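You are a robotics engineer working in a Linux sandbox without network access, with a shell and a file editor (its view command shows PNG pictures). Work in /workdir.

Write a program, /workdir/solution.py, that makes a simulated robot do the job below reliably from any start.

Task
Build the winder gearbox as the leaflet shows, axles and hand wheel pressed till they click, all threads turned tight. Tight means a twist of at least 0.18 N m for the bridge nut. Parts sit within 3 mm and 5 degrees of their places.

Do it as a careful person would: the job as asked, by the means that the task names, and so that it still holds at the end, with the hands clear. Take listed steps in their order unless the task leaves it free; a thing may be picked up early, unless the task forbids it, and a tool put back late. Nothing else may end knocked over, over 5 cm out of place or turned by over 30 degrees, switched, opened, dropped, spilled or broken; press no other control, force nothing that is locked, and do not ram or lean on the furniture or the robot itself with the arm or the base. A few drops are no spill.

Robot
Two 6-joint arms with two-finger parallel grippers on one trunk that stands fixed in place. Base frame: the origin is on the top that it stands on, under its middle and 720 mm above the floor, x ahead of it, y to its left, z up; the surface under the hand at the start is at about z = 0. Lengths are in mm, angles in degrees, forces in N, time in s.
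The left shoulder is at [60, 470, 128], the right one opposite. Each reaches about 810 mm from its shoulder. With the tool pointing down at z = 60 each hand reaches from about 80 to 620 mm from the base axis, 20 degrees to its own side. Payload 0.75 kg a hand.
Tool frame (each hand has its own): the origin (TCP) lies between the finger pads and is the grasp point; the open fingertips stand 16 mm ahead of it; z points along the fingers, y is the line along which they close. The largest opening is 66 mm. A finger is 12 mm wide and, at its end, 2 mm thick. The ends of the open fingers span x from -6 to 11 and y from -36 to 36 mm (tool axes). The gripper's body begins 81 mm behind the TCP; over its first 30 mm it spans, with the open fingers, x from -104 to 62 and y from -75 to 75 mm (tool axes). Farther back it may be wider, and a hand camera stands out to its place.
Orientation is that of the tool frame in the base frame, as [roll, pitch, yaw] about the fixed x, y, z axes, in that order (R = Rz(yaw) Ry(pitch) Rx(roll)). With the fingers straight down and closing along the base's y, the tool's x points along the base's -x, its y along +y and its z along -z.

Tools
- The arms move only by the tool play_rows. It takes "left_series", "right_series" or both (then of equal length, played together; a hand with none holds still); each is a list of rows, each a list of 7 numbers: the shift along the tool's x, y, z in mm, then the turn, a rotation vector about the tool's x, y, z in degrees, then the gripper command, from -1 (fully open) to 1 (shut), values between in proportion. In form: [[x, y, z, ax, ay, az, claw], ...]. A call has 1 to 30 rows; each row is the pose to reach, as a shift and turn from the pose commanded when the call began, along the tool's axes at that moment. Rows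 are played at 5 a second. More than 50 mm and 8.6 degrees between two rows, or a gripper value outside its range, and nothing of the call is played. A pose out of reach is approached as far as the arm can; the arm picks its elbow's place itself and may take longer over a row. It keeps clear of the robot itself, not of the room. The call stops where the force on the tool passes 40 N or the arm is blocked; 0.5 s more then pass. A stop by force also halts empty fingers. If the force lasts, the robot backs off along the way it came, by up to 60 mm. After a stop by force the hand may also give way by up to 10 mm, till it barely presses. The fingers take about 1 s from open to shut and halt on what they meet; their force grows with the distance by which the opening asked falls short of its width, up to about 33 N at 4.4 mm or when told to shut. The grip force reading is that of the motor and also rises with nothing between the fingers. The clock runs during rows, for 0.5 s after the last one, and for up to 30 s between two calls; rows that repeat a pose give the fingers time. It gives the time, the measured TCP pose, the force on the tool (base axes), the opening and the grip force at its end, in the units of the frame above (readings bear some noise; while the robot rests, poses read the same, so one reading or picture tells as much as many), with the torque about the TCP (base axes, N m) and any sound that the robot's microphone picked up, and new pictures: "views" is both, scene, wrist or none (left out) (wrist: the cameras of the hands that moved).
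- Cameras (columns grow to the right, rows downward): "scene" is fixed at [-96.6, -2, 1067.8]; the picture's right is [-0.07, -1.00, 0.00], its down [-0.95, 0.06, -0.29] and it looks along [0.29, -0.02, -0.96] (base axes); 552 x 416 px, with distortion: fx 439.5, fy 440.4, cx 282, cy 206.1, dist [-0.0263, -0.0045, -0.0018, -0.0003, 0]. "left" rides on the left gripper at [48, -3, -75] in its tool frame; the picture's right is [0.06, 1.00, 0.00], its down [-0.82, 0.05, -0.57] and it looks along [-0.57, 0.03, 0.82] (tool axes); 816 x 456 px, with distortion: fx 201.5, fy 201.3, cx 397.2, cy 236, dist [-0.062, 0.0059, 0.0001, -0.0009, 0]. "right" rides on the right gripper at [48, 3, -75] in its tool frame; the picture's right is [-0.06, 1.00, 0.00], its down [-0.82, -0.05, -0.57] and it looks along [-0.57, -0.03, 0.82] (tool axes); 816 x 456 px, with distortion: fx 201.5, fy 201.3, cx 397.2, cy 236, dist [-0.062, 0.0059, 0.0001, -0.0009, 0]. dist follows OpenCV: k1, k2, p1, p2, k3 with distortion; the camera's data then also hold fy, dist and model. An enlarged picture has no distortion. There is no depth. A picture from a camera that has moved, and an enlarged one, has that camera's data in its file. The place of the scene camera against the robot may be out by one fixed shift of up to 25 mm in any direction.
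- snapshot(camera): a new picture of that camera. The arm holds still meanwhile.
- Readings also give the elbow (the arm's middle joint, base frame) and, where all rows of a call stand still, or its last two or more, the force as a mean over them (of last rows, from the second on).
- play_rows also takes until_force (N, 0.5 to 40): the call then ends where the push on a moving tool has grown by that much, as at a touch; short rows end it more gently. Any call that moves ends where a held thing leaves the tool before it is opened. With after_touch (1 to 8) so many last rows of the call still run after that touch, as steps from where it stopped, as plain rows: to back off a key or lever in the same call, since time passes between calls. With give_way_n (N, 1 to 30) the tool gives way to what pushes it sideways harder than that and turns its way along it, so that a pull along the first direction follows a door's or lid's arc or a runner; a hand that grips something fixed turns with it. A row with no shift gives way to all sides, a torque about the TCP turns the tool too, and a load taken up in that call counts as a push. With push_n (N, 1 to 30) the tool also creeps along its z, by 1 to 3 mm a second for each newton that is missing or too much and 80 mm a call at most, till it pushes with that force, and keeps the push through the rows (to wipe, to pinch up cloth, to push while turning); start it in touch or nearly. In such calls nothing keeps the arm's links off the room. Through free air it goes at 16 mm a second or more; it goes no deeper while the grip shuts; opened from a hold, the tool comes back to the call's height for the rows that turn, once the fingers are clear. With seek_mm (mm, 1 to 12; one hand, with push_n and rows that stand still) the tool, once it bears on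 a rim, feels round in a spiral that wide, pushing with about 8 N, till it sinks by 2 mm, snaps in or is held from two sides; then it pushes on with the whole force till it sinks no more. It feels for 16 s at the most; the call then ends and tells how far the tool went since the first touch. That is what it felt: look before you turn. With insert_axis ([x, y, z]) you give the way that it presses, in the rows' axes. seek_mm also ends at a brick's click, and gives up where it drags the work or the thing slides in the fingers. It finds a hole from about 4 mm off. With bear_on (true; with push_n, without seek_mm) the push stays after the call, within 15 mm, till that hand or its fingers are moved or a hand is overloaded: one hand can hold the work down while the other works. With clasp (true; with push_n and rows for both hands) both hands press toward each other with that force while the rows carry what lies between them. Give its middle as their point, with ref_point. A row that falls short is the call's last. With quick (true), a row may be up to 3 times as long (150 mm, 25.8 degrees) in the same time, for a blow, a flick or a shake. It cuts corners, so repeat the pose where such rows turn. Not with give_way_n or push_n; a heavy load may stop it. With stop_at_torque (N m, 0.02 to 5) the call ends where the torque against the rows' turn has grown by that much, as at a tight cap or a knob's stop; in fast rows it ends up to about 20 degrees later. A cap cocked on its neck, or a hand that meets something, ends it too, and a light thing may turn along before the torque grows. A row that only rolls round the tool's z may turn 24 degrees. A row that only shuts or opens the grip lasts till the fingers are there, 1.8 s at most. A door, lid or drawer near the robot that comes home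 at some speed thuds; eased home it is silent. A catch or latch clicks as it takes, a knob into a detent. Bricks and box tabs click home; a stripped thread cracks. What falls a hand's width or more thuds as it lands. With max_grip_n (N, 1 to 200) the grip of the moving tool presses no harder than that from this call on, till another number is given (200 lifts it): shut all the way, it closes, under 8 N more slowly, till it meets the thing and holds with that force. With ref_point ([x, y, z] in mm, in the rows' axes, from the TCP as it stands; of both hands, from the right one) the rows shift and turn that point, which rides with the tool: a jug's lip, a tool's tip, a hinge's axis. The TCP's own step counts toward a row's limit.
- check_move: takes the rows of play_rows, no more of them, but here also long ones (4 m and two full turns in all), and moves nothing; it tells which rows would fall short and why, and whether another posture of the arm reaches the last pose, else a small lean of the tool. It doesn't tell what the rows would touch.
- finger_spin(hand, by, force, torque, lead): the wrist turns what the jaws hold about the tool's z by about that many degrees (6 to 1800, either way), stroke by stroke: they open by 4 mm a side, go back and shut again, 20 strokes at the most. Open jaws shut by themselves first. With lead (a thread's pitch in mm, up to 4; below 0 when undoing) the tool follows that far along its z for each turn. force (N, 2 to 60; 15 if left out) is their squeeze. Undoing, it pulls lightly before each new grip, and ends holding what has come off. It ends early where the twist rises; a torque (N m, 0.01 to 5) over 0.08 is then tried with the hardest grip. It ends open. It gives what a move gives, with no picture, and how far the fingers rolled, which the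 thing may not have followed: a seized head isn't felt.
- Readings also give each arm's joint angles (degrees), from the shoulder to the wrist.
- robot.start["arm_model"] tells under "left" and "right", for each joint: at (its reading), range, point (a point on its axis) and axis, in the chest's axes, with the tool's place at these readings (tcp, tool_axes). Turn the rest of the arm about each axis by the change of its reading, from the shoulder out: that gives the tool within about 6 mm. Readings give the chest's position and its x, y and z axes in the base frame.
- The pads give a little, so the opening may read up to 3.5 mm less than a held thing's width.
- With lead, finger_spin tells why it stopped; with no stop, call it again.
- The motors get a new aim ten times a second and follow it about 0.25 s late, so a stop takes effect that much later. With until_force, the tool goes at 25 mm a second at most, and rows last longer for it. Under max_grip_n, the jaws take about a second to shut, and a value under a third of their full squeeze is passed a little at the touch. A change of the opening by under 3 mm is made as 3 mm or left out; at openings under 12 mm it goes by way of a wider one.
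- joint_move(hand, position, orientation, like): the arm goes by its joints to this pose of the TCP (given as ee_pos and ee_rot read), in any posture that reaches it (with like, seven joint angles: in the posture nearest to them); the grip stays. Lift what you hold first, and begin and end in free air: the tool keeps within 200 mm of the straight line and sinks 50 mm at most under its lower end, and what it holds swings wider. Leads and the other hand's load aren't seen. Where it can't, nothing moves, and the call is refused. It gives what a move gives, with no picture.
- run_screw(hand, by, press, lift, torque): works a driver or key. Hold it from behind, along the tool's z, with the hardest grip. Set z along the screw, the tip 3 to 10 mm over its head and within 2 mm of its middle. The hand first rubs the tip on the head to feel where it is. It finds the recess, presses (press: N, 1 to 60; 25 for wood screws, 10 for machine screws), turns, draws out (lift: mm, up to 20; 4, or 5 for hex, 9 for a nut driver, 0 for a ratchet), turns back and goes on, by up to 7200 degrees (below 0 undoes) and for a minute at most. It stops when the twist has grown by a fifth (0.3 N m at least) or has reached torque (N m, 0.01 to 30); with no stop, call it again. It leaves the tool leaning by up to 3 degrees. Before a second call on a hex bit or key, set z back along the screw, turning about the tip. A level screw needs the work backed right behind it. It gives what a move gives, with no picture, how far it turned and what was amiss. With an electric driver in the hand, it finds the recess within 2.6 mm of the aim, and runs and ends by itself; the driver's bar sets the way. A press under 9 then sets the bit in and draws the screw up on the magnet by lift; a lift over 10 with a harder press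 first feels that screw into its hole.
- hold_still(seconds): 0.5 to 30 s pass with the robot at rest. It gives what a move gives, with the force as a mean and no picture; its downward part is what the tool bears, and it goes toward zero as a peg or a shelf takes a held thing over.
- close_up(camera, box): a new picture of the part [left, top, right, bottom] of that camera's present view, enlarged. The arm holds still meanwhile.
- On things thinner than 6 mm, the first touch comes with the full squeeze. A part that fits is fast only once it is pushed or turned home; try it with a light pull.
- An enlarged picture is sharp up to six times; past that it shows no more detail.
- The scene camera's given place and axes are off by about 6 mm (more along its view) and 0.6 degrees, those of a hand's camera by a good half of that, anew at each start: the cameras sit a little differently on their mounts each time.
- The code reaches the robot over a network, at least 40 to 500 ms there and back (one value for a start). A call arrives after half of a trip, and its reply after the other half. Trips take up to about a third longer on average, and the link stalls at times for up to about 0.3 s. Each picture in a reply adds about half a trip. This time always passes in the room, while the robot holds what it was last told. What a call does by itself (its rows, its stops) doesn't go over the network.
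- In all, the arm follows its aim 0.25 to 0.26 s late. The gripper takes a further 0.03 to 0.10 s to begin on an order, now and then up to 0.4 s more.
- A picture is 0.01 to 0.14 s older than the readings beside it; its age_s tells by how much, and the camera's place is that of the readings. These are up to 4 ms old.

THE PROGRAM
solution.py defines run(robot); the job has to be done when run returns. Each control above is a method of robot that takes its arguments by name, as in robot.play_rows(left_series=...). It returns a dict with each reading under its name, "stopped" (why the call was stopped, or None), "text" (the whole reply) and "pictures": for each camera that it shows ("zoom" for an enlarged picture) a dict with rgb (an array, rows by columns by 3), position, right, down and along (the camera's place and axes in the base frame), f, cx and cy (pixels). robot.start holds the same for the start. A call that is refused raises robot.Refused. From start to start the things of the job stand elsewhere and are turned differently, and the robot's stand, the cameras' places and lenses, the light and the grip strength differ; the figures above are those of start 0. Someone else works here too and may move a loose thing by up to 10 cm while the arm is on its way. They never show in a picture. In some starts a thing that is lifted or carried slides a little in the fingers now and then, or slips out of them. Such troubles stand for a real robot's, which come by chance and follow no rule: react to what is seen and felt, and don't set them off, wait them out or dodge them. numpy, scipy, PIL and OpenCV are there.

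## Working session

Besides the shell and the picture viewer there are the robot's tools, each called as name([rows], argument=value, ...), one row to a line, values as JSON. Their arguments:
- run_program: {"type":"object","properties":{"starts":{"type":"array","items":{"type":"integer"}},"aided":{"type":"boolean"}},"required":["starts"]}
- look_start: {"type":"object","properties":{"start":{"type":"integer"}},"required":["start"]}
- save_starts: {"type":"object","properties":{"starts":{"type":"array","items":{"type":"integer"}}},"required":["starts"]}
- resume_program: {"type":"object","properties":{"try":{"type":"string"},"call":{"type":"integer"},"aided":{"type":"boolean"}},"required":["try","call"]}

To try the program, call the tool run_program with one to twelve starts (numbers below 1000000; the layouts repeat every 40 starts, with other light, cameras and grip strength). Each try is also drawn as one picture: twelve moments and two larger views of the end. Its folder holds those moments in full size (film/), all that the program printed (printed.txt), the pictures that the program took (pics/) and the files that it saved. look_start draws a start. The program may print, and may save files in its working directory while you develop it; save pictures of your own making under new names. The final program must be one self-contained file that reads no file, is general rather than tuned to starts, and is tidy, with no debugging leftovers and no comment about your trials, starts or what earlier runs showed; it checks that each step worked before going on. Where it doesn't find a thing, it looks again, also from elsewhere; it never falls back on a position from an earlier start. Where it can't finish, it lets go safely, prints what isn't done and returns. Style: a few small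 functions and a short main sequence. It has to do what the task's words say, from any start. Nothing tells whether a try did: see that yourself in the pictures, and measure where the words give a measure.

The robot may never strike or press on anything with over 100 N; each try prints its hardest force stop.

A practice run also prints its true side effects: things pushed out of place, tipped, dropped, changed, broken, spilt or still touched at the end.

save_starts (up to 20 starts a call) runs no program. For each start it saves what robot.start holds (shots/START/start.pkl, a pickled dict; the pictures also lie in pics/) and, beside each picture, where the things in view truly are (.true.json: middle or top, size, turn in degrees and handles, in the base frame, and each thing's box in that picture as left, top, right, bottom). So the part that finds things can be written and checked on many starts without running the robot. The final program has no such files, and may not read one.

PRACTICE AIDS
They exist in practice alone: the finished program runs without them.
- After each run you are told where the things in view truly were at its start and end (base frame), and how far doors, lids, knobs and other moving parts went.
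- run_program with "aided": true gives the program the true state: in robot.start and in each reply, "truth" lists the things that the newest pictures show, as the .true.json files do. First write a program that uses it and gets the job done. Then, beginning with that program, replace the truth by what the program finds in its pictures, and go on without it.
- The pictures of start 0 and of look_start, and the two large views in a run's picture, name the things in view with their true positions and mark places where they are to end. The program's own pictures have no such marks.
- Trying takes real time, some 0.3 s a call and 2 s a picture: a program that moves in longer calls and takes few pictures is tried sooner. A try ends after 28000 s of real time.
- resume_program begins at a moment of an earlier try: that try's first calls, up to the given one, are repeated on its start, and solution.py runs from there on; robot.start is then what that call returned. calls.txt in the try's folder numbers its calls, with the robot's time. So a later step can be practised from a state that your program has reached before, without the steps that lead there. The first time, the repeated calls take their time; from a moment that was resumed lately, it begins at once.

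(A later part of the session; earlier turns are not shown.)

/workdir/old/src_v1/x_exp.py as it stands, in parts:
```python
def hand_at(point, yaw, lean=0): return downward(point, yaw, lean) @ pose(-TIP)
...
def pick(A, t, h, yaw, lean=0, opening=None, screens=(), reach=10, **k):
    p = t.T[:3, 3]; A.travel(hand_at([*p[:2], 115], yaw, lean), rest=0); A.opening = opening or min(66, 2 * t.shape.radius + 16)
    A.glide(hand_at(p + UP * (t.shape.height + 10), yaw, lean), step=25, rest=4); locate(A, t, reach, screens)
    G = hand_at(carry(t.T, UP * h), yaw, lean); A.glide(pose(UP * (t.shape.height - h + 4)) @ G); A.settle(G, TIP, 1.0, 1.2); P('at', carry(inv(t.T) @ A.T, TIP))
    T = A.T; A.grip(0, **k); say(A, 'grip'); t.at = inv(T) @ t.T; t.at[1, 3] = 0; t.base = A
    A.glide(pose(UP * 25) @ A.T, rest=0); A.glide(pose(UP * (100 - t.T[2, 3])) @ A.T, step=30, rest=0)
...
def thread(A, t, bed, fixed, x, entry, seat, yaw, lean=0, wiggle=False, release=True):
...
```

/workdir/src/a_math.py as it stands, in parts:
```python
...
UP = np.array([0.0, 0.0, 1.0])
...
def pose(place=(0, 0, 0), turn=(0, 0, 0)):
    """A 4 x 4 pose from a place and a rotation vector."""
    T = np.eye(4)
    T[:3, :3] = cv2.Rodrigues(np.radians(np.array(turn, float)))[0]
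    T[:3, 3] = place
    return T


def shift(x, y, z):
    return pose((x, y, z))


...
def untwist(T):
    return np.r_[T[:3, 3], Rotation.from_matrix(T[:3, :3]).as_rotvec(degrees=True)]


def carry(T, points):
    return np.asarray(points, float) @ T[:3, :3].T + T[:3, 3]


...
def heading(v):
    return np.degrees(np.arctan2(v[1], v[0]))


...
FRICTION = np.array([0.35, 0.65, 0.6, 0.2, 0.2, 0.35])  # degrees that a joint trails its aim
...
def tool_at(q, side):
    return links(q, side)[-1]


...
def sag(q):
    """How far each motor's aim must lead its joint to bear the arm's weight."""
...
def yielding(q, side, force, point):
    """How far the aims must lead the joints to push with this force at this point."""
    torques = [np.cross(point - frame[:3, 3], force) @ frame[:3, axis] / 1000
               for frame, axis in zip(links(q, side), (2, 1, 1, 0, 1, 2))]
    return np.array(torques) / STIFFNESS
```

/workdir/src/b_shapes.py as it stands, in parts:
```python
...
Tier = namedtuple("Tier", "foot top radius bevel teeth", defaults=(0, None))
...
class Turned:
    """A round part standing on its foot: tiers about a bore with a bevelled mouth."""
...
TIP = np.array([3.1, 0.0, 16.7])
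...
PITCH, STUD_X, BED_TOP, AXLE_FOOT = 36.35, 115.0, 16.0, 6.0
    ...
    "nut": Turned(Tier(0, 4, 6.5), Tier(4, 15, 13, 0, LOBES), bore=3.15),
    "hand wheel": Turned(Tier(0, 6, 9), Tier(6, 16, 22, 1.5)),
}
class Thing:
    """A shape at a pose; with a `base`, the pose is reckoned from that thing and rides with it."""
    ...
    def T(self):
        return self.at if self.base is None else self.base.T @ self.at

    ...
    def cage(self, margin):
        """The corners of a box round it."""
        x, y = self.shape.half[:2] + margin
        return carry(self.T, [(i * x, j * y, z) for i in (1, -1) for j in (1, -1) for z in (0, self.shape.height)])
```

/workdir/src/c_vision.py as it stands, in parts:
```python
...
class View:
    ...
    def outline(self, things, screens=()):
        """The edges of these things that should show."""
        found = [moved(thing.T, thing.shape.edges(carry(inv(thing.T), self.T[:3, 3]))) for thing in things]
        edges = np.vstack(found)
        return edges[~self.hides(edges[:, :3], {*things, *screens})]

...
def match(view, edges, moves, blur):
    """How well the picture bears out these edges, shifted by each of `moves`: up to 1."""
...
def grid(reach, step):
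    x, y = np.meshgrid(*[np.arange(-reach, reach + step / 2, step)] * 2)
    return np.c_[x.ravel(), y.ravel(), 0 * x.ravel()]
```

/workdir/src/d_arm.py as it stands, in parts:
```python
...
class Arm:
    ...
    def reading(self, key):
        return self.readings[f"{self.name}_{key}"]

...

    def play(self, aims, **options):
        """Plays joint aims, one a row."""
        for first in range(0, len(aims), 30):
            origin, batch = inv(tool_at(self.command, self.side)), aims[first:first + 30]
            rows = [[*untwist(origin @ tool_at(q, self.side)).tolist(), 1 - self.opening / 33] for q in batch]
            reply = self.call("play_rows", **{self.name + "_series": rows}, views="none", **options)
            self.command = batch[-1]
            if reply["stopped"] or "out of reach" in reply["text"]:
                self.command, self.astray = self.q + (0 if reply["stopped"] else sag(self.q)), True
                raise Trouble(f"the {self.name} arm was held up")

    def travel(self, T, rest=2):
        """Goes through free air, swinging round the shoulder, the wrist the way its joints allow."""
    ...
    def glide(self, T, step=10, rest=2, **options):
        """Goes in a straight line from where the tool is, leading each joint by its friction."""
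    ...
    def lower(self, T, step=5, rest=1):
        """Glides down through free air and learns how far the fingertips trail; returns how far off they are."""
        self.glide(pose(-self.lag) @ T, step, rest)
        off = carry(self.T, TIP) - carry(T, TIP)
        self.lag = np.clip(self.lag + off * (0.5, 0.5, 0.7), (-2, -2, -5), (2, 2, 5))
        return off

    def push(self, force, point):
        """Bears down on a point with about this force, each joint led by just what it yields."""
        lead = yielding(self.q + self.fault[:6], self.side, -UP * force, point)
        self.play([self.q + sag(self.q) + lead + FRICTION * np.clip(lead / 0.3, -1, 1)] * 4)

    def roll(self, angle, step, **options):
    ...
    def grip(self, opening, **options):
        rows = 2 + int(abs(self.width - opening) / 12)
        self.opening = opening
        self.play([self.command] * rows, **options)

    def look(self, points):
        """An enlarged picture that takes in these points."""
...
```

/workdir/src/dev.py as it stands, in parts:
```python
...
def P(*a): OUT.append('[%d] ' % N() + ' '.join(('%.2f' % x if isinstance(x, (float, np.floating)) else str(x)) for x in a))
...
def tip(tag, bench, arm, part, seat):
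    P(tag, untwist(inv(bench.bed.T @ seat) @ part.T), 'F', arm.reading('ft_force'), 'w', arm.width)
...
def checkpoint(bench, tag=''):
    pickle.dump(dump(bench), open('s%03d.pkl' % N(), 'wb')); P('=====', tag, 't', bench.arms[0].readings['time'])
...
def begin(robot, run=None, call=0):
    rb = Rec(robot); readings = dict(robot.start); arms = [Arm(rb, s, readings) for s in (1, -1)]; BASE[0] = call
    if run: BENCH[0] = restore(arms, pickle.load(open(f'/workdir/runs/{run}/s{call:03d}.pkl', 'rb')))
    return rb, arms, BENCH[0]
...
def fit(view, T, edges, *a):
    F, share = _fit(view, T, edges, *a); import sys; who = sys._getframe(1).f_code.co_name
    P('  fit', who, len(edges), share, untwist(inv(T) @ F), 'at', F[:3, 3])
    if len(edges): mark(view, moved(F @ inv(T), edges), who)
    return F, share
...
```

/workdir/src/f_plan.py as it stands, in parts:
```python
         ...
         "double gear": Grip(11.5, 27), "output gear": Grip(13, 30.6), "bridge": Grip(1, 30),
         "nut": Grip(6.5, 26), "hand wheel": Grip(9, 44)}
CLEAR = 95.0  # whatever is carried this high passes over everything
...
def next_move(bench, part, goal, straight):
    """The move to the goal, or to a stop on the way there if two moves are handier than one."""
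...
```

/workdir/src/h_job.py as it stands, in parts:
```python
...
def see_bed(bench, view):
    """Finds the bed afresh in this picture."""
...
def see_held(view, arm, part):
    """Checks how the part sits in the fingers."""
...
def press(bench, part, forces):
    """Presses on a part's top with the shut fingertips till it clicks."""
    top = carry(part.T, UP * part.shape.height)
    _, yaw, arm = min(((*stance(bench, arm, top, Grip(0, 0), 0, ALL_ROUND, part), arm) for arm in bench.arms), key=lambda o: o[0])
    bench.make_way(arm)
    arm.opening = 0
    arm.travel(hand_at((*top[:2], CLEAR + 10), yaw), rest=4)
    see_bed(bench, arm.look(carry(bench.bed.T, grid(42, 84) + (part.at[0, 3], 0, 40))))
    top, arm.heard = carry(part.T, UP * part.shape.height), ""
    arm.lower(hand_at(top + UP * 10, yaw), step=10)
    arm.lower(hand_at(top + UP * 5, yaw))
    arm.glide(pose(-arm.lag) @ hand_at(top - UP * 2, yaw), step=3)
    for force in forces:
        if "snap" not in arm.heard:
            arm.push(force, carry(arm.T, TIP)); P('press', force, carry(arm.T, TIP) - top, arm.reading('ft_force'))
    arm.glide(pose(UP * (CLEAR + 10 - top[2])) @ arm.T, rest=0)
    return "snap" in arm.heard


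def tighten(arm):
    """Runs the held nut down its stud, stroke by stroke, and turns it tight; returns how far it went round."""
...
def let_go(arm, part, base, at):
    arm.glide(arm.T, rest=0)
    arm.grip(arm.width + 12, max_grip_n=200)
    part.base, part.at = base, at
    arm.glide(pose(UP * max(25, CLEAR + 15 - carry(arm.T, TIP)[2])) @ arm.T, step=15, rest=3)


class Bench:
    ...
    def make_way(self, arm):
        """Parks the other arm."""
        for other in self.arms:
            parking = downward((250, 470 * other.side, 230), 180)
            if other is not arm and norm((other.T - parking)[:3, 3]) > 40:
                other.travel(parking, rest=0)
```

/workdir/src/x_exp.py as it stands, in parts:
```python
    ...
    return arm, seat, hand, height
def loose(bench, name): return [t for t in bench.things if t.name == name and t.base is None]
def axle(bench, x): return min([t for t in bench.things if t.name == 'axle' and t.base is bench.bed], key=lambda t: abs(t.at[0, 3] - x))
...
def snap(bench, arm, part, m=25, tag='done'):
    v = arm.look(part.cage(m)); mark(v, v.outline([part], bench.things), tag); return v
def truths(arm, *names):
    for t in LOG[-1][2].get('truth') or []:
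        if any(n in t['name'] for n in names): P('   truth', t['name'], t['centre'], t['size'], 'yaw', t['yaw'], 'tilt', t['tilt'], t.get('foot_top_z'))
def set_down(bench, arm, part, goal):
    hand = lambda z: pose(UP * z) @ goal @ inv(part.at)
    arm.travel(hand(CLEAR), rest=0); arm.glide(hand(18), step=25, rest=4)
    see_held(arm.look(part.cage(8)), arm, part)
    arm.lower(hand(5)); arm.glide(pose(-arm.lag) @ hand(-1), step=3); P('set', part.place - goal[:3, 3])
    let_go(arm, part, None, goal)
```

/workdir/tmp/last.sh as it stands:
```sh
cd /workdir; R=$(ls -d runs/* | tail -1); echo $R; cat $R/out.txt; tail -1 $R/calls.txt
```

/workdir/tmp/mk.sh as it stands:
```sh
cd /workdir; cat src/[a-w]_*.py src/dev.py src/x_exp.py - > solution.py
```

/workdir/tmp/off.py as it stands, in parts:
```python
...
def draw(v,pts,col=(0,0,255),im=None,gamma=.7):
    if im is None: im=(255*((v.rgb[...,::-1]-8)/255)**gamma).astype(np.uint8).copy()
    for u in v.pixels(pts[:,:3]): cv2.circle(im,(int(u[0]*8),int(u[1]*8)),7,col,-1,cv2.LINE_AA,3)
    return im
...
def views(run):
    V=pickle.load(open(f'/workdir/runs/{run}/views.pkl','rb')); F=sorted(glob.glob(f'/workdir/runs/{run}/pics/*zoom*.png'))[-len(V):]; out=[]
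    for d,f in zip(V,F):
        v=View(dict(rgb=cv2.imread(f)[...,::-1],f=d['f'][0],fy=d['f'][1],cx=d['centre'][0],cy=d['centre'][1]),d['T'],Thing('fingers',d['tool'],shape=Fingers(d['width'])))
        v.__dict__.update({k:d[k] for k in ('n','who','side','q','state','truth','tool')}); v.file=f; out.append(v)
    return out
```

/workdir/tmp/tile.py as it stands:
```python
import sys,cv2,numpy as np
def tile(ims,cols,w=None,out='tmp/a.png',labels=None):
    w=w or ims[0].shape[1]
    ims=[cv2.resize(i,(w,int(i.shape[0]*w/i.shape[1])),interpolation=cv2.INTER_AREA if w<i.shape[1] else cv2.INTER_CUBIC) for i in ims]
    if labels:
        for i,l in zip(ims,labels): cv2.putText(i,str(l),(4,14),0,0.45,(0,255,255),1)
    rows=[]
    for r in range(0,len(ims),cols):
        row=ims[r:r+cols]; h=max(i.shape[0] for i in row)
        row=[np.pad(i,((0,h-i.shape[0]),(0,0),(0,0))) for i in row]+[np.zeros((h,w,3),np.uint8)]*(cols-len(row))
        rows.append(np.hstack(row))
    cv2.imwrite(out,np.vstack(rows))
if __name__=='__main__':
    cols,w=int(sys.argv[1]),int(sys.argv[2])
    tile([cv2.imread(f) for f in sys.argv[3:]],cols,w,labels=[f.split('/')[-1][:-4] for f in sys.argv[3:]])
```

```bash
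cd /workdir; python3 - <<'EOF'
p='src/x_exp.py'; s=open(p).read()
s=s[s.index('def loose'):]
s+='''def bring(bench, part, x, z):
    goal = bench.bed.T @ shift(x, 0, z)
    for straight in (False, True):
        m = next_move(bench, part, goal, straight); P('move', part.name, m.cost, m.arm.name, m[2:5], m.goal is goal)
        pick(bench, m, part)
        end = pose(m.goal[:3, 3], (0, 0, heading(part.T[:3, 0]) + m.place_yaw - m.pick_yaw))
        if m.goal is goal: return m.arm, pose((x, 0, z), (0, 0, heading(end[:3, 0]) - heading(goal[:3, 0])))
        set_down(bench, m.arm, part, pose(-2 * UP) @ end)
'''
open(p,'w').write(s)
EOF
sh tmp/mk.sh <<'EOF'
@guarded
def run(robot):
    rb, arms, bench = begin(robot, '028_start0', 565); bed = bench.bed
    bed.at = pose((205.5, 42, -1.9), (0, 0, -100.4))
    let_go(arms[0], [t for t in bench.things if t.base is arms[0]][0], bed, shift(-STUD_X, 0, 70))
    bench.things += [Thing('rest', pose((345, 44, -2), (0, 0, -90)))]
    part = loose(bench, 'nut')[0]; part.at = shift(247, 402, -2)
    arm, seat = bring(bench, part, STUD_X, 70)
    hand, height = thread(bench, arm, part, seat, 81)
    P('tightened', tighten(arm)); let_go(arm, part, bed, seat); snap(bench, arm, part); truths(arm, 'nut', 'bed')
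    part = loose(bench, 'hand wheel')[0]; part.at = shift(293, -436, -2)
    checkpoint(bench, 'wheel')
    arm = arms[1]; bench.make_way(arm); arm.opening = 60
    arm.travel(hand_at((250, -330, 130), 120, 0), rest=0)
    arm.travel(hand_at((250, -330, 40), 120, 45), rest=4); snap(bench, arm, part, 10, 'side'); truths(arm, 'wheel')
    arm.travel(hand_at((250, -330, 130), 120, 0), rest=0)
    arm, seat = bring(bench, part, -2 * PITCH, 75); checkpoint(bench, 'wheel held')
EOF
```

```text
(no output)
```

resume_program(try="028_start0", call=565, aided=true)

```text
start 0: the program ran to its end; ended at 1359 s after 75 calls; force stops 0; side effects: gb wheel is still touched; picture: runs/030_start0/film.png
truly, at the start (base frame, mm): gearbox bed middle [213.0, 36.0, 39.0], turned -102.0 degrees; short spacer middle [295.0, 310.0, 4.0], turned 98.0 degrees; medium spacer middle [298.0, 371.0, 9.0], turned 66.0 degrees; long spacer middle [132.0, 202.0, 13.0], turned 2.0 degrees; input gear middle [182.0, -403.0, 34.0], turned -75.0 degrees; double gear middle [333.0, -167.0, 9.0], turned -42.0 degrees; double gear middle [87.0, -269.0, 9.0], turned -8.0 degrees; double gear middle [109.0, -156.0, 9.0], turned 8.0 degrees; output gear middle [277.0, -267.0, 10.0], turned 142.0 degrees; pillar middle [207.0, 362.0, 24.0], turned 174.0 degrees; pillar middle [308.0, 188.0, 24.0], turned 51.0 degrees; gearbox bridge middle [350.0, 40.0, 15.0], turned -90.0 degrees; gear axle middle [355.0, 391.0, 38.0], turned -90.0 degrees; gear axle middle [355.0, 353.0, 38.0], turned -90.0 degrees; gear axle middle [355.0, 315.0, 38.0], turned -90.0 degrees; gear axle middle [355.0, 277.0, 38.0], turned -90.0 degrees
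truly, at the end (base frame, mm): gearbox bed middle [211.0, 38.0, 39.0], turned -101.0 degrees; input gear middle [225.0, 110.0, 50.0], turned -21.0 degrees; double gear middle [218.0, 74.0, 25.0], turned -4.0 degrees; double gear middle [211.0, 38.0, 33.0], turned -17.0 degrees; double gear middle [204.0, 2.0, 42.0], turned 9.0 degrees; output gear middle [197.0, -33.0, 53.0], turned 173.0 degrees; pillar middle [233.0, 150.0, 40.0], turned 130.0 degrees; gearbox bridge middle [210.0, 39.0, 67.0], turned -101.0 degrees; bridge nut middle [233.0, 151.0, 77.0], turned 103.0 degrees; bridge nut middle [189.0, -75.0, 77.0], turned 132.0 degrees; hand wheel middle [296.0, -441.0, 107.0], turned 176.0 degrees; leaflet middle [491.0, -310.0, 133.0], turned 90.0 degrees; axle holder middle [355.0, 315.0, 12.0], turned -90.0 degrees; leaflet middle [498.0, 600.0, 133.0], turned 90.0 degrees; pack cell middle [685.0, -423.0, 39.0], turned 90.0 degrees; pack cell middle [685.0, -469.0, 39.0], turned 90.0 degrees
```

```bash
cd /workdir; sh tmp/last.sh | grep -v "fit see_held\|] held" | cut -c1-200;  R=$(ls -d runs/* | tail -1); rm tmp/a.png; python3 tmp/tile.py 2 816 $R/m*_side.jpg $(ls $R/m*_locate.jpg | tail -1)
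```

```text
runs/030_start0
[568] move nut 1.94 left (0, 165, 105) True
[571]   fit locate 77 0.76 [-0.3   0.16  0.44 -0.01 -0.02 -0.64] at [247.46 402.03  -1.56]
[573]   fit locate 77 0.84 [ 0.08  0.19  0.75 -0.02 -0.02  0.85] at [246.86 401.64  -0.81]
[575] gripped 25.20 [-2.72  2.11  6.68]
[580]   fit see_bed 92 0.91 [ 1.23  1.13 -0.15  0.02  0.02 -0.12] at [206.39  40.58  -2.05]
[581] off [ 0.38 -0.53  0.76]
[581] hover [ 0.64 -0.2  16.77 -0.11 -0.12  0.09] F [0.9, -1.8, 3.6] w 25.20
[582] enter [ 0.01  0.42  6.17 -0.11 -0.12  0.02] F [3.1, -14.8, 8.4] w 24.80
[584] turned 150.84 [-0.86 -2.05  0.34] [3.5, -15.0, 7.3] 0.14
[589] turned 450.11 [-0.65 -2.5   0.73] [2.5, -16.1, 8.1] 0.11
[594] turned 749.44 [-1.09 -2.4   1.15] [-0.5, 5.9, -0.4] 0.16
[599] turned 1048.87 [-0.13 -3.28  4.18] [1.9, -8.2, 2.1] 0.13
[604] turned 1348.36 [-1.39 -2.39  3.65] [2.8, -15.1, 6.4] 0.10
[609] turned 1647.83 [-0.29 -3.04  5.4 ] [0.4, -6.0, 1.2] 0.11
[614] turned 1946.89 [-0.77 -2.76  5.64] [1.0, -7.4, 1.8] 0.12
[619] STOP stopped in row 23 (left hand): the torque grew by the amount asked; the commanded pose is now the measured one
[620] tight 69.75 0.19
[621] tight 70.47 0.41
[621] tightened 2166.95
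[625]    truth gearbox bed [211.0, 38.0, 39.0] [260.0, 76.0, 78.0] yaw -101.00 tilt 0 [0.0, 78.0]
[625]    truth bridge nut [233.0, 151.0, 77.0] [26.0, 26.0, 15.0] yaw 103.00 tilt 0 [70.0, 85.0]
[625]    truth bridge nut [189.0, -75.0, 77.0] [26.0, 26.0, 15.0] yaw 132.00 tilt 0 [70.0, 85.0]
[625] ===== wheel t 1313.60
[631]    truth hand wheel [295.0, -440.0, 8.0] [42.0, 42.0, 15.0] yaw 177.00 tilt 0 [0.0, 15.0]
[632] move hand wheel 3.47 right (16, 195, 255) True
[634]   fit locate 165 0.34 [0.58 0.17 0.08 0.01 0.01 0.  ] at [ 291.98 -438.23   -1.92]
[636]   fit locate 163 0.52 [-0.86 -0.39  1.51  0.01 -0.1  -0.  ] at [ 289.72 -438.42   -0.41]
[638] gripped 40.00 [-0.62 -0.17  8.71]
[640] ===== wheel held t 1358.70
[640] ===== end t 1358.70
640 1358.7 s play_rows
```

View /workdir/tmp/a.png

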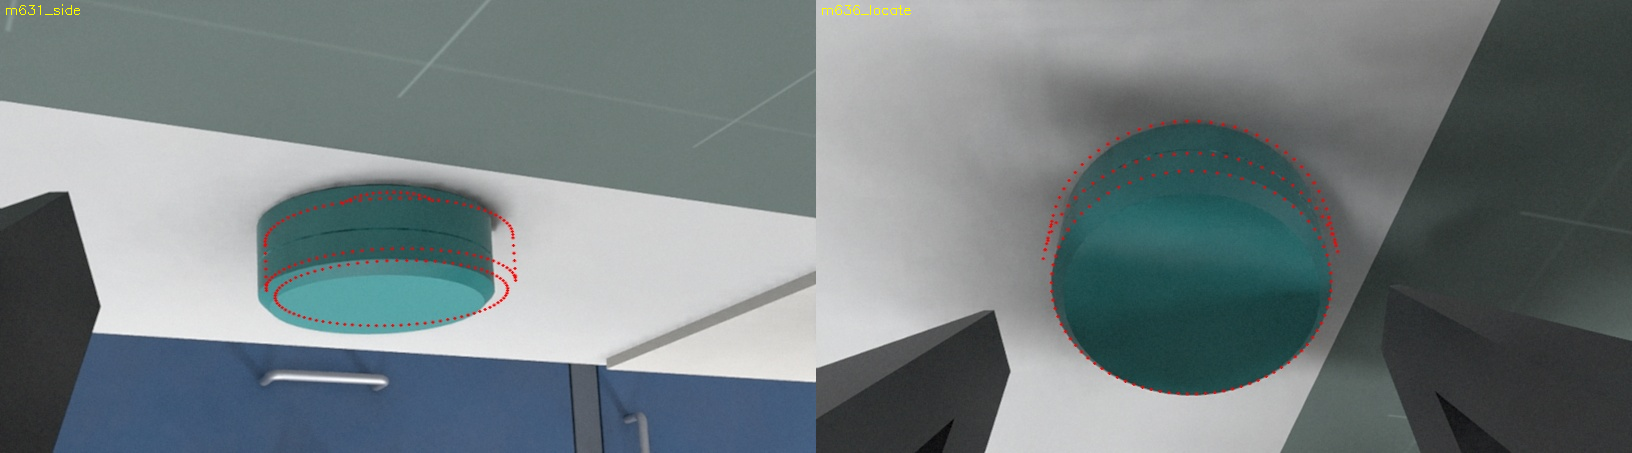

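```bash
cd /workdir; sed -i 's/Turned(Tier(0, 6, 9), Tier(6, 16, 22, 1.5))/Turned(Tier(0, 15, 21, 2))/' src/b_shapes.py; sed -i 's/"hand wheel": Grip(9, 44)/"hand wheel": Grip(7, 42)/' src/f_plan.py; python3 - <<'EOF'
exec(open('/workdir/tmp/off.py').read())
V=views('030_start0'); ims=[]
for v in V[-3:]:
    for bev in (1.5,2,2.5):
        w=Thing('hand wheel',shift(291,-438,-2),shape=Turned(Tier(0,15,21,bev)))
        e=v.outline([w]); mv=grid(6,.8); w.at=pose(mv[match(v,e,mv,.5).argmax()])@w.at
        T,s=fit(v,w.T,v.outline([w]),np.array([3,3,2,.3,.3,3])); w.at=T; print(v.n,bev,untwist(T),s)
        if bev==2: ims.append(draw(v,v.outline([w])))
tile(ims,3,540)
EOF
```

```text
631 1.5 [ 292.09 -440.95   -0.28   -0.01   -0.05   -0.01] 0.611277079101001
631 2 [ 291.59 -439.37    0.19   -0.2    -0.09   -0.01] 0.934328208537963
631 2.5 [ 291.69 -439.64    0.41    0.02   -0.     -0.01] 0.6628111890782544
634 1.5 [ 291.62 -438.15    1.52   -0.01    0.02    0.02] 0.5064357162283595
634 2 [ 291.69 -438.1     0.2    -0.01   -0.09    0.  ] 0.7477623324374227
634 2.5 [ 291.75 -438.1     0.19   -0.02   -0.03   -0.03] 0.4751685263694801
636 1.5 [ 291.48 -438.12    0.13    0.02   -0.03   -0.03] 0.5742169350735276
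636 2 [ 291.14 -438.12    0.9    -0.01   -0.11   -0.01] 0.7947204700736356
636 2.5 [ 290.94 -438.14    1.55   -0.01   -0.06   -0.07] 0.6306585816252084
```

View /workdir/tmp/a.png

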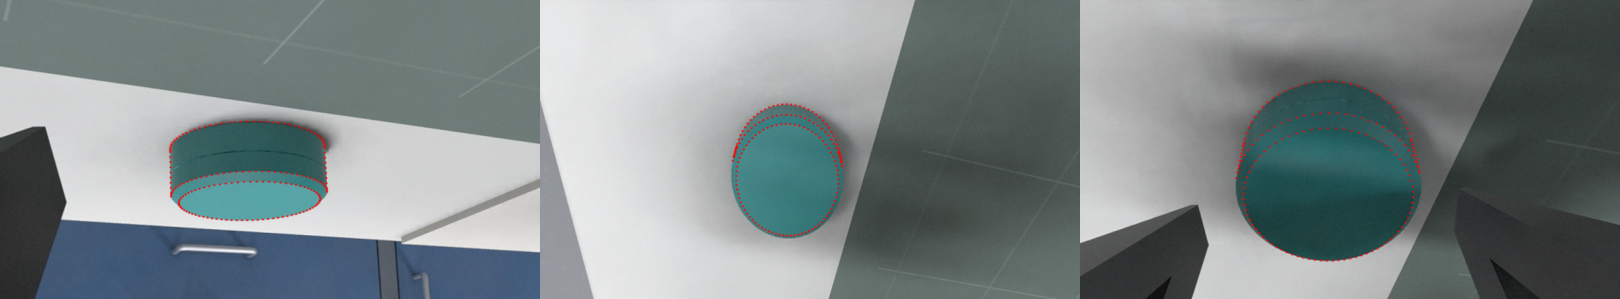

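```bash
cd /workdir; sh tmp/mk.sh <<'EOF'
@guarded
def run(robot):
    rb, arms, bench = begin(robot, '030_start0', 625); bed = bench.bed
    part = loose(bench, 'hand wheel')[0]; part.at = shift(291, -438, 0)
    arm, seat = bring(bench, part, -2 * PITCH, 75); checkpoint(bench, 'wheel held')
    def hand(z): return bed.T @ shift(0, 0, z - 75) @ seat @ inv(part.at)
    arm.travel(hand(117), rest=0); arm.glide(hand(101), step=20, rest=4)
    view = arm.look(np.vstack([part.cage(6), carry(bench.bed.T, grid(42, 84) + (-72, 0, BED_TOP))]))
    see_held(view, arm, part); see_bed(bench, view)
    for k in range(3):
        off = arm.lower(hand(88), rest=2); tip('hover', bench, arm, part, seat)
        if norm(off[:2]) < .6 or k == 2: break
        arm.glide(hand(101), rest=1)
    arm.glide(pose(-arm.lag) @ hand(77), step=4); tip('enter', bench, arm, part, seat); snap(bench, arm, part); truths(arm, 'wheel')
    checkpoint(bench, 'on'); arm.heard = ''
    for F in (4, 8, 12, 16, 20, 24):
        arm.push(F, part.place); tip(F, bench, arm, part, seat); truths(arm, 'wheel')
        if 'snap' in arm.heard or 'click' in arm.heard: break
    let_go(arm, part, bed, seat); snap(bench, arm, part); truths(arm, 'wheel', 'axle', 'input', 'bed')
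EOF
```

```text
(no output)
```

resume_program(try="030_start0", call=625, aided=true)

```text
start 0: the program ran to its end; ended at 1370 s after 26 calls; force stops 0; side effects: gb wheel is still touched; picture: runs/031_start0/film.png
truly, at the start (base frame, mm): gearbox bed middle [213.0, 36.0, 39.0], turned -102.0 degrees; short spacer middle [295.0, 310.0, 4.0], turned 98.0 degrees; medium spacer middle [298.0, 371.0, 9.0], turned 66.0 degrees; long spacer middle [132.0, 202.0, 13.0], turned 2.0 degrees; input gear middle [182.0, -403.0, 34.0], turned -75.0 degrees; double gear middle [333.0, -167.0, 9.0], turned -42.0 degrees; double gear middle [87.0, -269.0, 9.0], turned -8.0 degrees; double gear middle [109.0, -156.0, 9.0], turned 8.0 degrees; output gear middle [277.0, -267.0, 10.0], turned 142.0 degrees; pillar middle [207.0, 362.0, 24.0], turned 174.0 degrees; pillar middle [308.0, 188.0, 24.0], turned 51.0 degrees; gearbox bridge middle [350.0, 40.0, 15.0], turned -90.0 degrees; gear axle middle [355.0, 391.0, 38.0], turned -90.0 degrees; gear axle middle [355.0, 353.0, 38.0], turned -90.0 degrees; gear axle middle [355.0, 315.0, 38.0], turned -90.0 degrees; gear axle middle [355.0, 277.0, 38.0], turned -90.0 degrees
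truly, at the end (base frame, mm): gearbox bed middle [211.0, 38.0, 39.0], turned -101.0 degrees; input gear middle [224.0, 109.0, 50.0], turned -16.0 degrees; double gear middle [218.0, 74.0, 25.0], turned -6.0 degrees; double gear middle [211.0, 38.0, 33.0], turned -16.0 degrees; double gear middle [204.0, 2.0, 42.0], turned 9.0 degrees; output gear middle [197.0, -33.0, 53.0], turned 173.0 degrees; pillar middle [233.0, 150.0, 40.0], turned 129.0 degrees; gearbox bridge middle [210.0, 39.0, 67.0], turned -101.0 degrees; gear axle middle [218.0, 74.0, 38.0], turned -114.0 degrees; gear axle middle [211.0, 38.0, 38.0], turned -119.0 degrees; bridge nut middle [233.0, 151.0, 77.0], turned 103.0 degrees; bridge nut middle [189.0, -75.0, 77.0], turned 130.0 degrees; hand wheel middle [224.0, 109.0, 84.0], turned -117.0 degrees; bridge rest middle [350.0, 40.0, 6.0], turned -90.0 degrees; leaflet middle [489.0, 125.0, 133.0], turned -90.0 degrees; axle holder middle [355.0, 315.0, 12.0], turned -90.0 degrees
```

```bash
cd /workdir; sh tmp/last.sh | cut -c1-200;  R=$(ls -d runs/* | tail -1); rm tmp/a.png; python3 tmp/tile.py 2 700 $R/m*_see_held.jpg $R/m*_see_bed.jpg $R/m*done.jpg
```

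```text
runs/031_start0
[625] move hand wheel 3.43 right (16, 195, 255) True
[630]   fit locate 164 0.71 [-0.11 -0.05  0.28  0.01 -0.1   0.01] at [ 291.69 -438.05    0.28]
[632]   fit locate 163 0.80 [ 0.05 -0.29  0.6  -0.01 -0.1   0.01] at [ 291.13 -438.14    0.87]
[634] gripped 40.60 [0.36 0.1  6.32]
[636] ===== wheel held t 1342.00
[639]   fit see_held 163 0.88 [ 0.03 -0.1   0.16  0.01 -0.13 -0.01] at [219.66 111.23  99.16]
[639]   fit see_held 163 0.89 [ 0.1  -0.13  0.2  -0.08 -0.45  0.  ] at [219.71 111.27  99.2 ]
[639] held [np.float64(0.9397351837611647), np.float64(0.7916265142890176)] [array([-0.05, -0.11, -0.15]), array([-0.11, -0.15, -0.18])]
[639]   fit see_bed 90 0.82 [-0.6   0.68 -0.15 -0.   -0.01 -0.18] at [207.17  41.04  -2.2 ]
[640] hover [ 0.21 -0.77 14.13  0.03 -0.28  0.02] F [-1.4, -2.9, 3.0] w 40.20
[642] hover [ 0.01 -0.5  11.44 -0.05  0.03 -0.17] F [2.7, 10.7, 3.3] w 40.20
[643] enter [-0.33  1.3   2.68  0.16 -0.04  0.08] F [1.4, 1.6, 2.1] w 40.20
[644]    truth hand wheel [225.0, 109.0, 86.0] [42.0, 42.0, 15.0] yaw -118.00 tilt 1 [78.0, 94.0]
[644] ===== on t 1358.00
[645] heard: pop
[645] 4 [-0.73  0.82  0.37  0.02  0.14  0.04] F [3.4, 13.1, 9.2] w 40.20
[645]    truth hand wheel [225.0, 109.0, 84.0] [42.0, 42.0, 15.0] yaw -118.00 tilt 1 [76.0, 92.0]
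[646] 8 [-0.87  0.85  0.37  0.02  0.14  0.04] F [-1.4, -4.7, 7.0] w 40.20
[646]    truth hand wheel [225.0, 109.0, 84.0] [42.0, 42.0, 15.0] yaw -118.00 tilt 1 [76.0, 92.0]
[647] 12 [-0.95  0.85  0.29  0.11  0.15  0.07] F [1.0, 6.0, 13.5] w 40.20
[647]    truth hand wheel [224.0, 109.0, 84.0] [42.0, 42.0, 15.0] yaw -118.00 tilt 1 [76.0, 92.0]
[648] 16 [-0.99  0.72  0.29  0.11  0.15  0.07] F [3.8, 12.5, 19.1] w 40.20
[648]    truth hand wheel [224.0, 109.0, 84.0] [42.0, 42.0, 15.0] yaw -118.00 tilt 1 [76.0, 92.0]
[649] 20 [-1.12  0.75  0.19  0.11  0.15  0.07] F [0.3, 3.3, 18.4] w 40.20
[649]    truth hand wheel [224.0, 109.0, 84.0] [42.0, 42.0, 15.0] yaw -117.00 tilt 1 [76.0, 92.0]
[650] 24 [-1.49  0.91 -0.3   0.09  0.25  0.07] F [5.7, 23.4, 26.9] w 40.00
[650]    truth hand wheel [224.0, 109.0, 84.0] [42.0, 42.0, 15.0] yaw -117.00 tilt 1 [76.0, 91.0]
[650] REFUSED play_rows row 1 steps farther than a row can; nothing moved
[650] ths(arm, 'wheel', 'axle', 'input', 'bed')
    ~~~~~~^^^^^^^^^^^^^^^^^^^^^^
  File "solution.py", line 854, in let_go
    arm.glide(arm.T, rest=0)
    ~~~~~~~~~^^^^^^^^^^^^^^^
  File "solution.py", line 481, in glide
    self.play(aims + aims[-1:] * rest, **options)
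    ~~~~~~~~~^^^^^^^^^^^^^^^^^^^^^^^^^^^^^^^^^^^^
  File "solution.py", line 450, in play
    reply = self.call("play_rows", **{self.name + "_series": rows}, views="none", **options)
  File "solution.py", line 410, in call
    reply = getattr(self.robot, control)(**arguments)
  File "solution.py", line 883, in f
    try: r = getattr(s.r, n)(**k)
             ~~~~~~~~~~~~~~~^^^^^
           ~~~~~~~~~~~~^^
Refused: row 1 steps farther than a row can; nothing moved

[650] ===== end t 1369.00
650 1369.0 s play_rows
```

View /workdir/tmp/a.png

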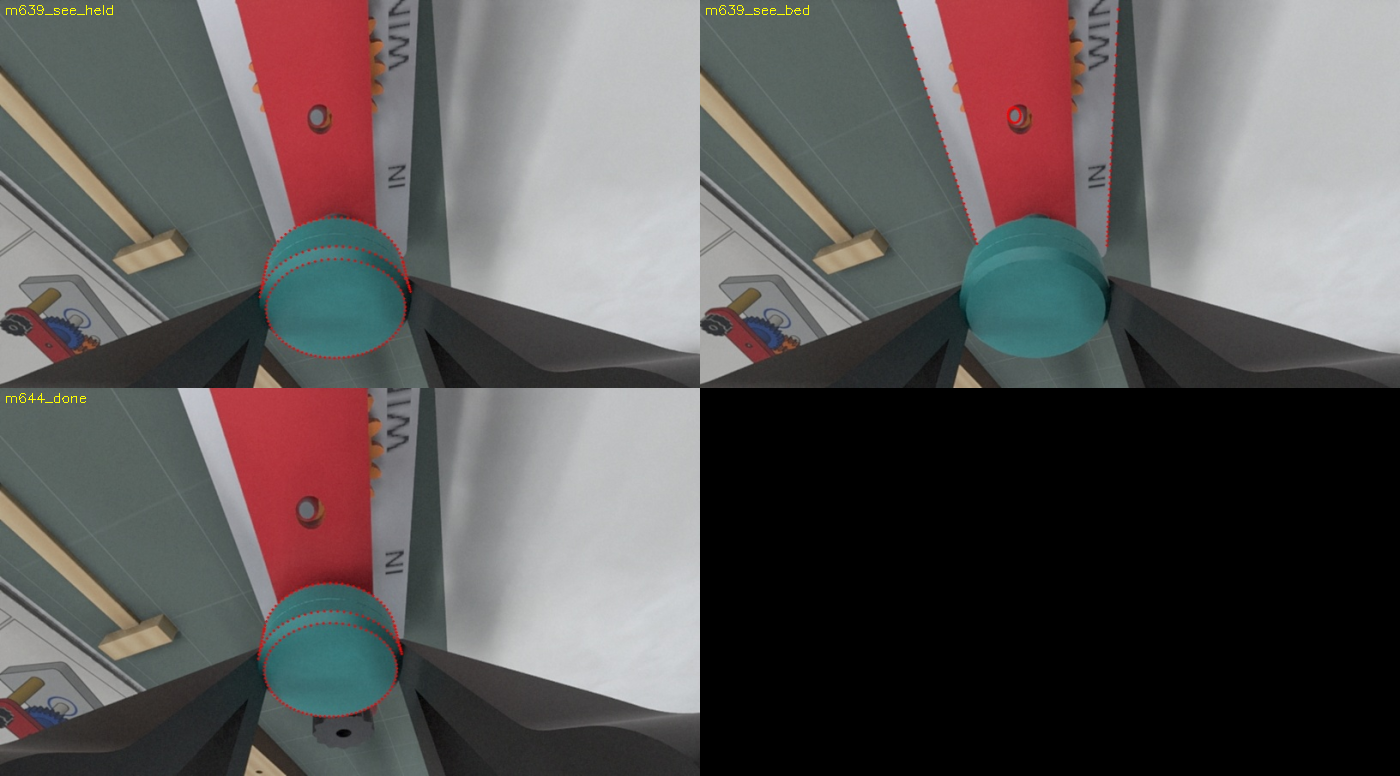

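```bash
cd /workdir; python3 - <<'EOF'
p='src/d_arm.py'; s=open(p).read()
s=s.replace('''    def play(self, aims, **options):
        """Plays joint aims, one a row."""
''','''    def play(self, keys, **options):
        """Plays joint aims, one a row, with more rows between those that lie too far apart."""
        aims = []
        for a, b in zip([self.command, *keys], keys):
            step = untwist(inv(tool_at(a, self.side)) @ tool_at(b, self.side))
            rows = max(norm(step[:3]) / 45, norm(step[3:]) / 8) if any(a[:5] != b[:5]) else 0
            aims += list(np.linspace(a, b, int(rows) + 2)[1:])
''')
s=s.replace('''        """Bears down on a point with about this force, each joint led by just what it yields."""
        lead = yielding(self.q + self.fault[:6], self.side, -UP * force, point)
        self.play([self.q + sag(self.q) + lead + FRICTION * np.clip(lead / 0.3, -1, 1)] * 4)
''','''        """Bears down on a point harder by this force, each joint led by just what it yields."""
        lead = yielding(self.q + self.fault[:6], self.side, -UP * force, point)
        self.play([self.command + lead * share for share in (0.5, 1, 1, 1)])
''')
open(p,'w').write(s)
p='src/h_job.py'; s=open(p).read()
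s=s.replace('''    arm.travel(hand_at((*top[:2], CLEAR + 10), yaw), rest=4)
''','''    arm.travel(hand_at(top + UP * 35, yaw), rest=4)
''')
s=s.replace('''    arm.lower(hand_at(top + UP * 10, yaw), step=10)
    arm.lower(hand_at(top + UP * 5, yaw))
    arm.glide(pose(-arm.lag) @ hand_at(top - UP * 2, yaw), step=3)
''','''    arm.lower(hand_at(top + UP * 20, yaw))
    arm.lower(hand_at(top + UP * 5, yaw), rest=2)
    arm.glide(pose(-arm.lag) @ hand_at(top - UP * 2, yaw), step=3); P('touch', carry(arm.T, TIP) - top, arm.reading('ft_force'))
''')
s=s.replace('''    arm.glide(pose(UP * (CLEAR + 10 - top[2])) @ arm.T, rest=0)
''','''    arm.glide(pose(UP * 35) @ arm.T, rest=0)
''')
open(p,'w').write(s)
EOF
sh tmp/mk.sh <<'EOF'
@guarded
def run(robot):
    rb, arms, bench = begin(robot, '031_start0', 644); bed = bench.bed
    arm = arms[1]; part = [t for t in bench.things if t.base is arm][0]
    arm.grip(arm.width + 12); part.base, part.at = bed, shift(-2 * PITCH, 0, 76)
    arm.glide(pose(UP * 30) @ arm.T, step=15, rest=3); snap(bench, arm, part); truths(arm, 'wheel')
    checkpoint(bench, 'loose')
    P(press(bench, part, [4] * 8)); snap(bench, arms[0], part); truths(arm, 'wheel', 'input')
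EOF
```

```text
(no output)
```

resume_program(try="031_start0", call=644, aided=true)

```text
start 0: the program ran to its end; ended at 1392 s after 16 calls; force stops 0; side effects: none; picture: runs/032_start0/film.png
truly, at the start (base frame, mm): gearbox bed middle [213.0, 36.0, 39.0], turned -102.0 degrees; short spacer middle [295.0, 310.0, 4.0], turned 98.0 degrees; medium spacer middle [298.0, 371.0, 9.0], turned 66.0 degrees; long spacer middle [132.0, 202.0, 13.0], turned 2.0 degrees; input gear middle [182.0, -403.0, 34.0], turned -75.0 degrees; double gear middle [333.0, -167.0, 9.0], turned -42.0 degrees; double gear middle [87.0, -269.0, 9.0], turned -8.0 degrees; double gear middle [109.0, -156.0, 9.0], turned 8.0 degrees; output gear middle [277.0, -267.0, 10.0], turned 142.0 degrees; pillar middle [207.0, 362.0, 24.0], turned 174.0 degrees; pillar middle [308.0, 188.0, 24.0], turned 51.0 degrees; gearbox bridge middle [350.0, 40.0, 15.0], turned -90.0 degrees; gear axle middle [355.0, 391.0, 38.0], turned -90.0 degrees; gear axle middle [355.0, 353.0, 38.0], turned -90.0 degrees; gear axle middle [355.0, 315.0, 38.0], turned -90.0 degrees; gear axle middle [355.0, 277.0, 38.0], turned -90.0 degrees
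truly, at the end (base frame, mm): gearbox bed middle [211.0, 38.0, 39.0], turned -101.0 degrees; long spacer middle [197.0, -33.0, 29.0], turned -9.0 degrees; input gear middle [225.0, 110.0, 50.0], turned -20.0 degrees; double gear middle [218.0, 74.0, 25.0], turned -4.0 degrees; double gear middle [211.0, 38.0, 33.0], turned -17.0 degrees; double gear middle [204.0, 2.0, 42.0], turned 9.0 degrees; output gear middle [197.0, -33.0, 53.0], turned 173.0 degrees; pillar middle [189.0, -74.0, 40.0], turned -13.0 degrees; gearbox bridge middle [210.0, 39.0, 67.0], turned -101.0 degrees; gear axle middle [218.0, 74.0, 38.0], turned -114.0 degrees; gear axle middle [211.0, 38.0, 38.0], turned -119.0 degrees; gear axle middle [204.0, 3.0, 38.0], turned -116.0 degrees; gear axle middle [197.0, -33.0, 38.0], turned -116.0 degrees; bridge nut middle [233.0, 151.0, 77.0], turned 103.0 degrees; bridge nut middle [189.0, -75.0, 77.0], turned 130.0 degrees; hand wheel middle [225.0, 110.0, 83.0], turned -124.0 degrees
```

```bash
cd /workdir; sh tmp/last.sh | cut -c1-200
```

```text
runs/032_start0
[647]    truth hand wheel [225.0, 110.0, 84.0] [42.0, 42.0, 15.0] yaw -124.00 tilt 0 [76.0, 91.0]
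[647] ===== loose t 1362.50
[650]   fit see_bed 168 0.88 [-0.59 -1.27  0.05 -0.   -0.   -0.06] at [206.03  41.86  -2.15]
[653] touch [ 0.13 -0.4  -0.3 ] [0.4, -0.8, 7.4]
[654] press 4 [ 0.09 -0.64 -0.34] [1.0, -3.5, 11.7]
[655] press 4 [ 0.   -0.37 -0.56] [-3.7, 4.7, 14.2]
[656] press 4 [ 0.05 -0.36 -0.54] [-0.4, 0.3, 16.9]
[657] press 4 [-0.04 -0.45 -0.64] [0.9, 2.0, 20.6]
[658] heard: snap
[658] press 4 [-0.59 -0.07 -1.75] [-1.9, 2.0, 23.8]
[659] heard: pop
[659] True
[660]    truth input gear [225.0, 110.0, 50.0] [27.0, 27.0, 67.0] yaw -20.00 tilt 0 [16.0, 83.0]
[660]    truth hand wheel [225.0, 110.0, 83.0] [42.0, 42.0, 15.0] yaw -124.00 tilt 0 [75.0, 90.0]
[660] ===== end t 1391.40
660 1391.8 s close_up
```

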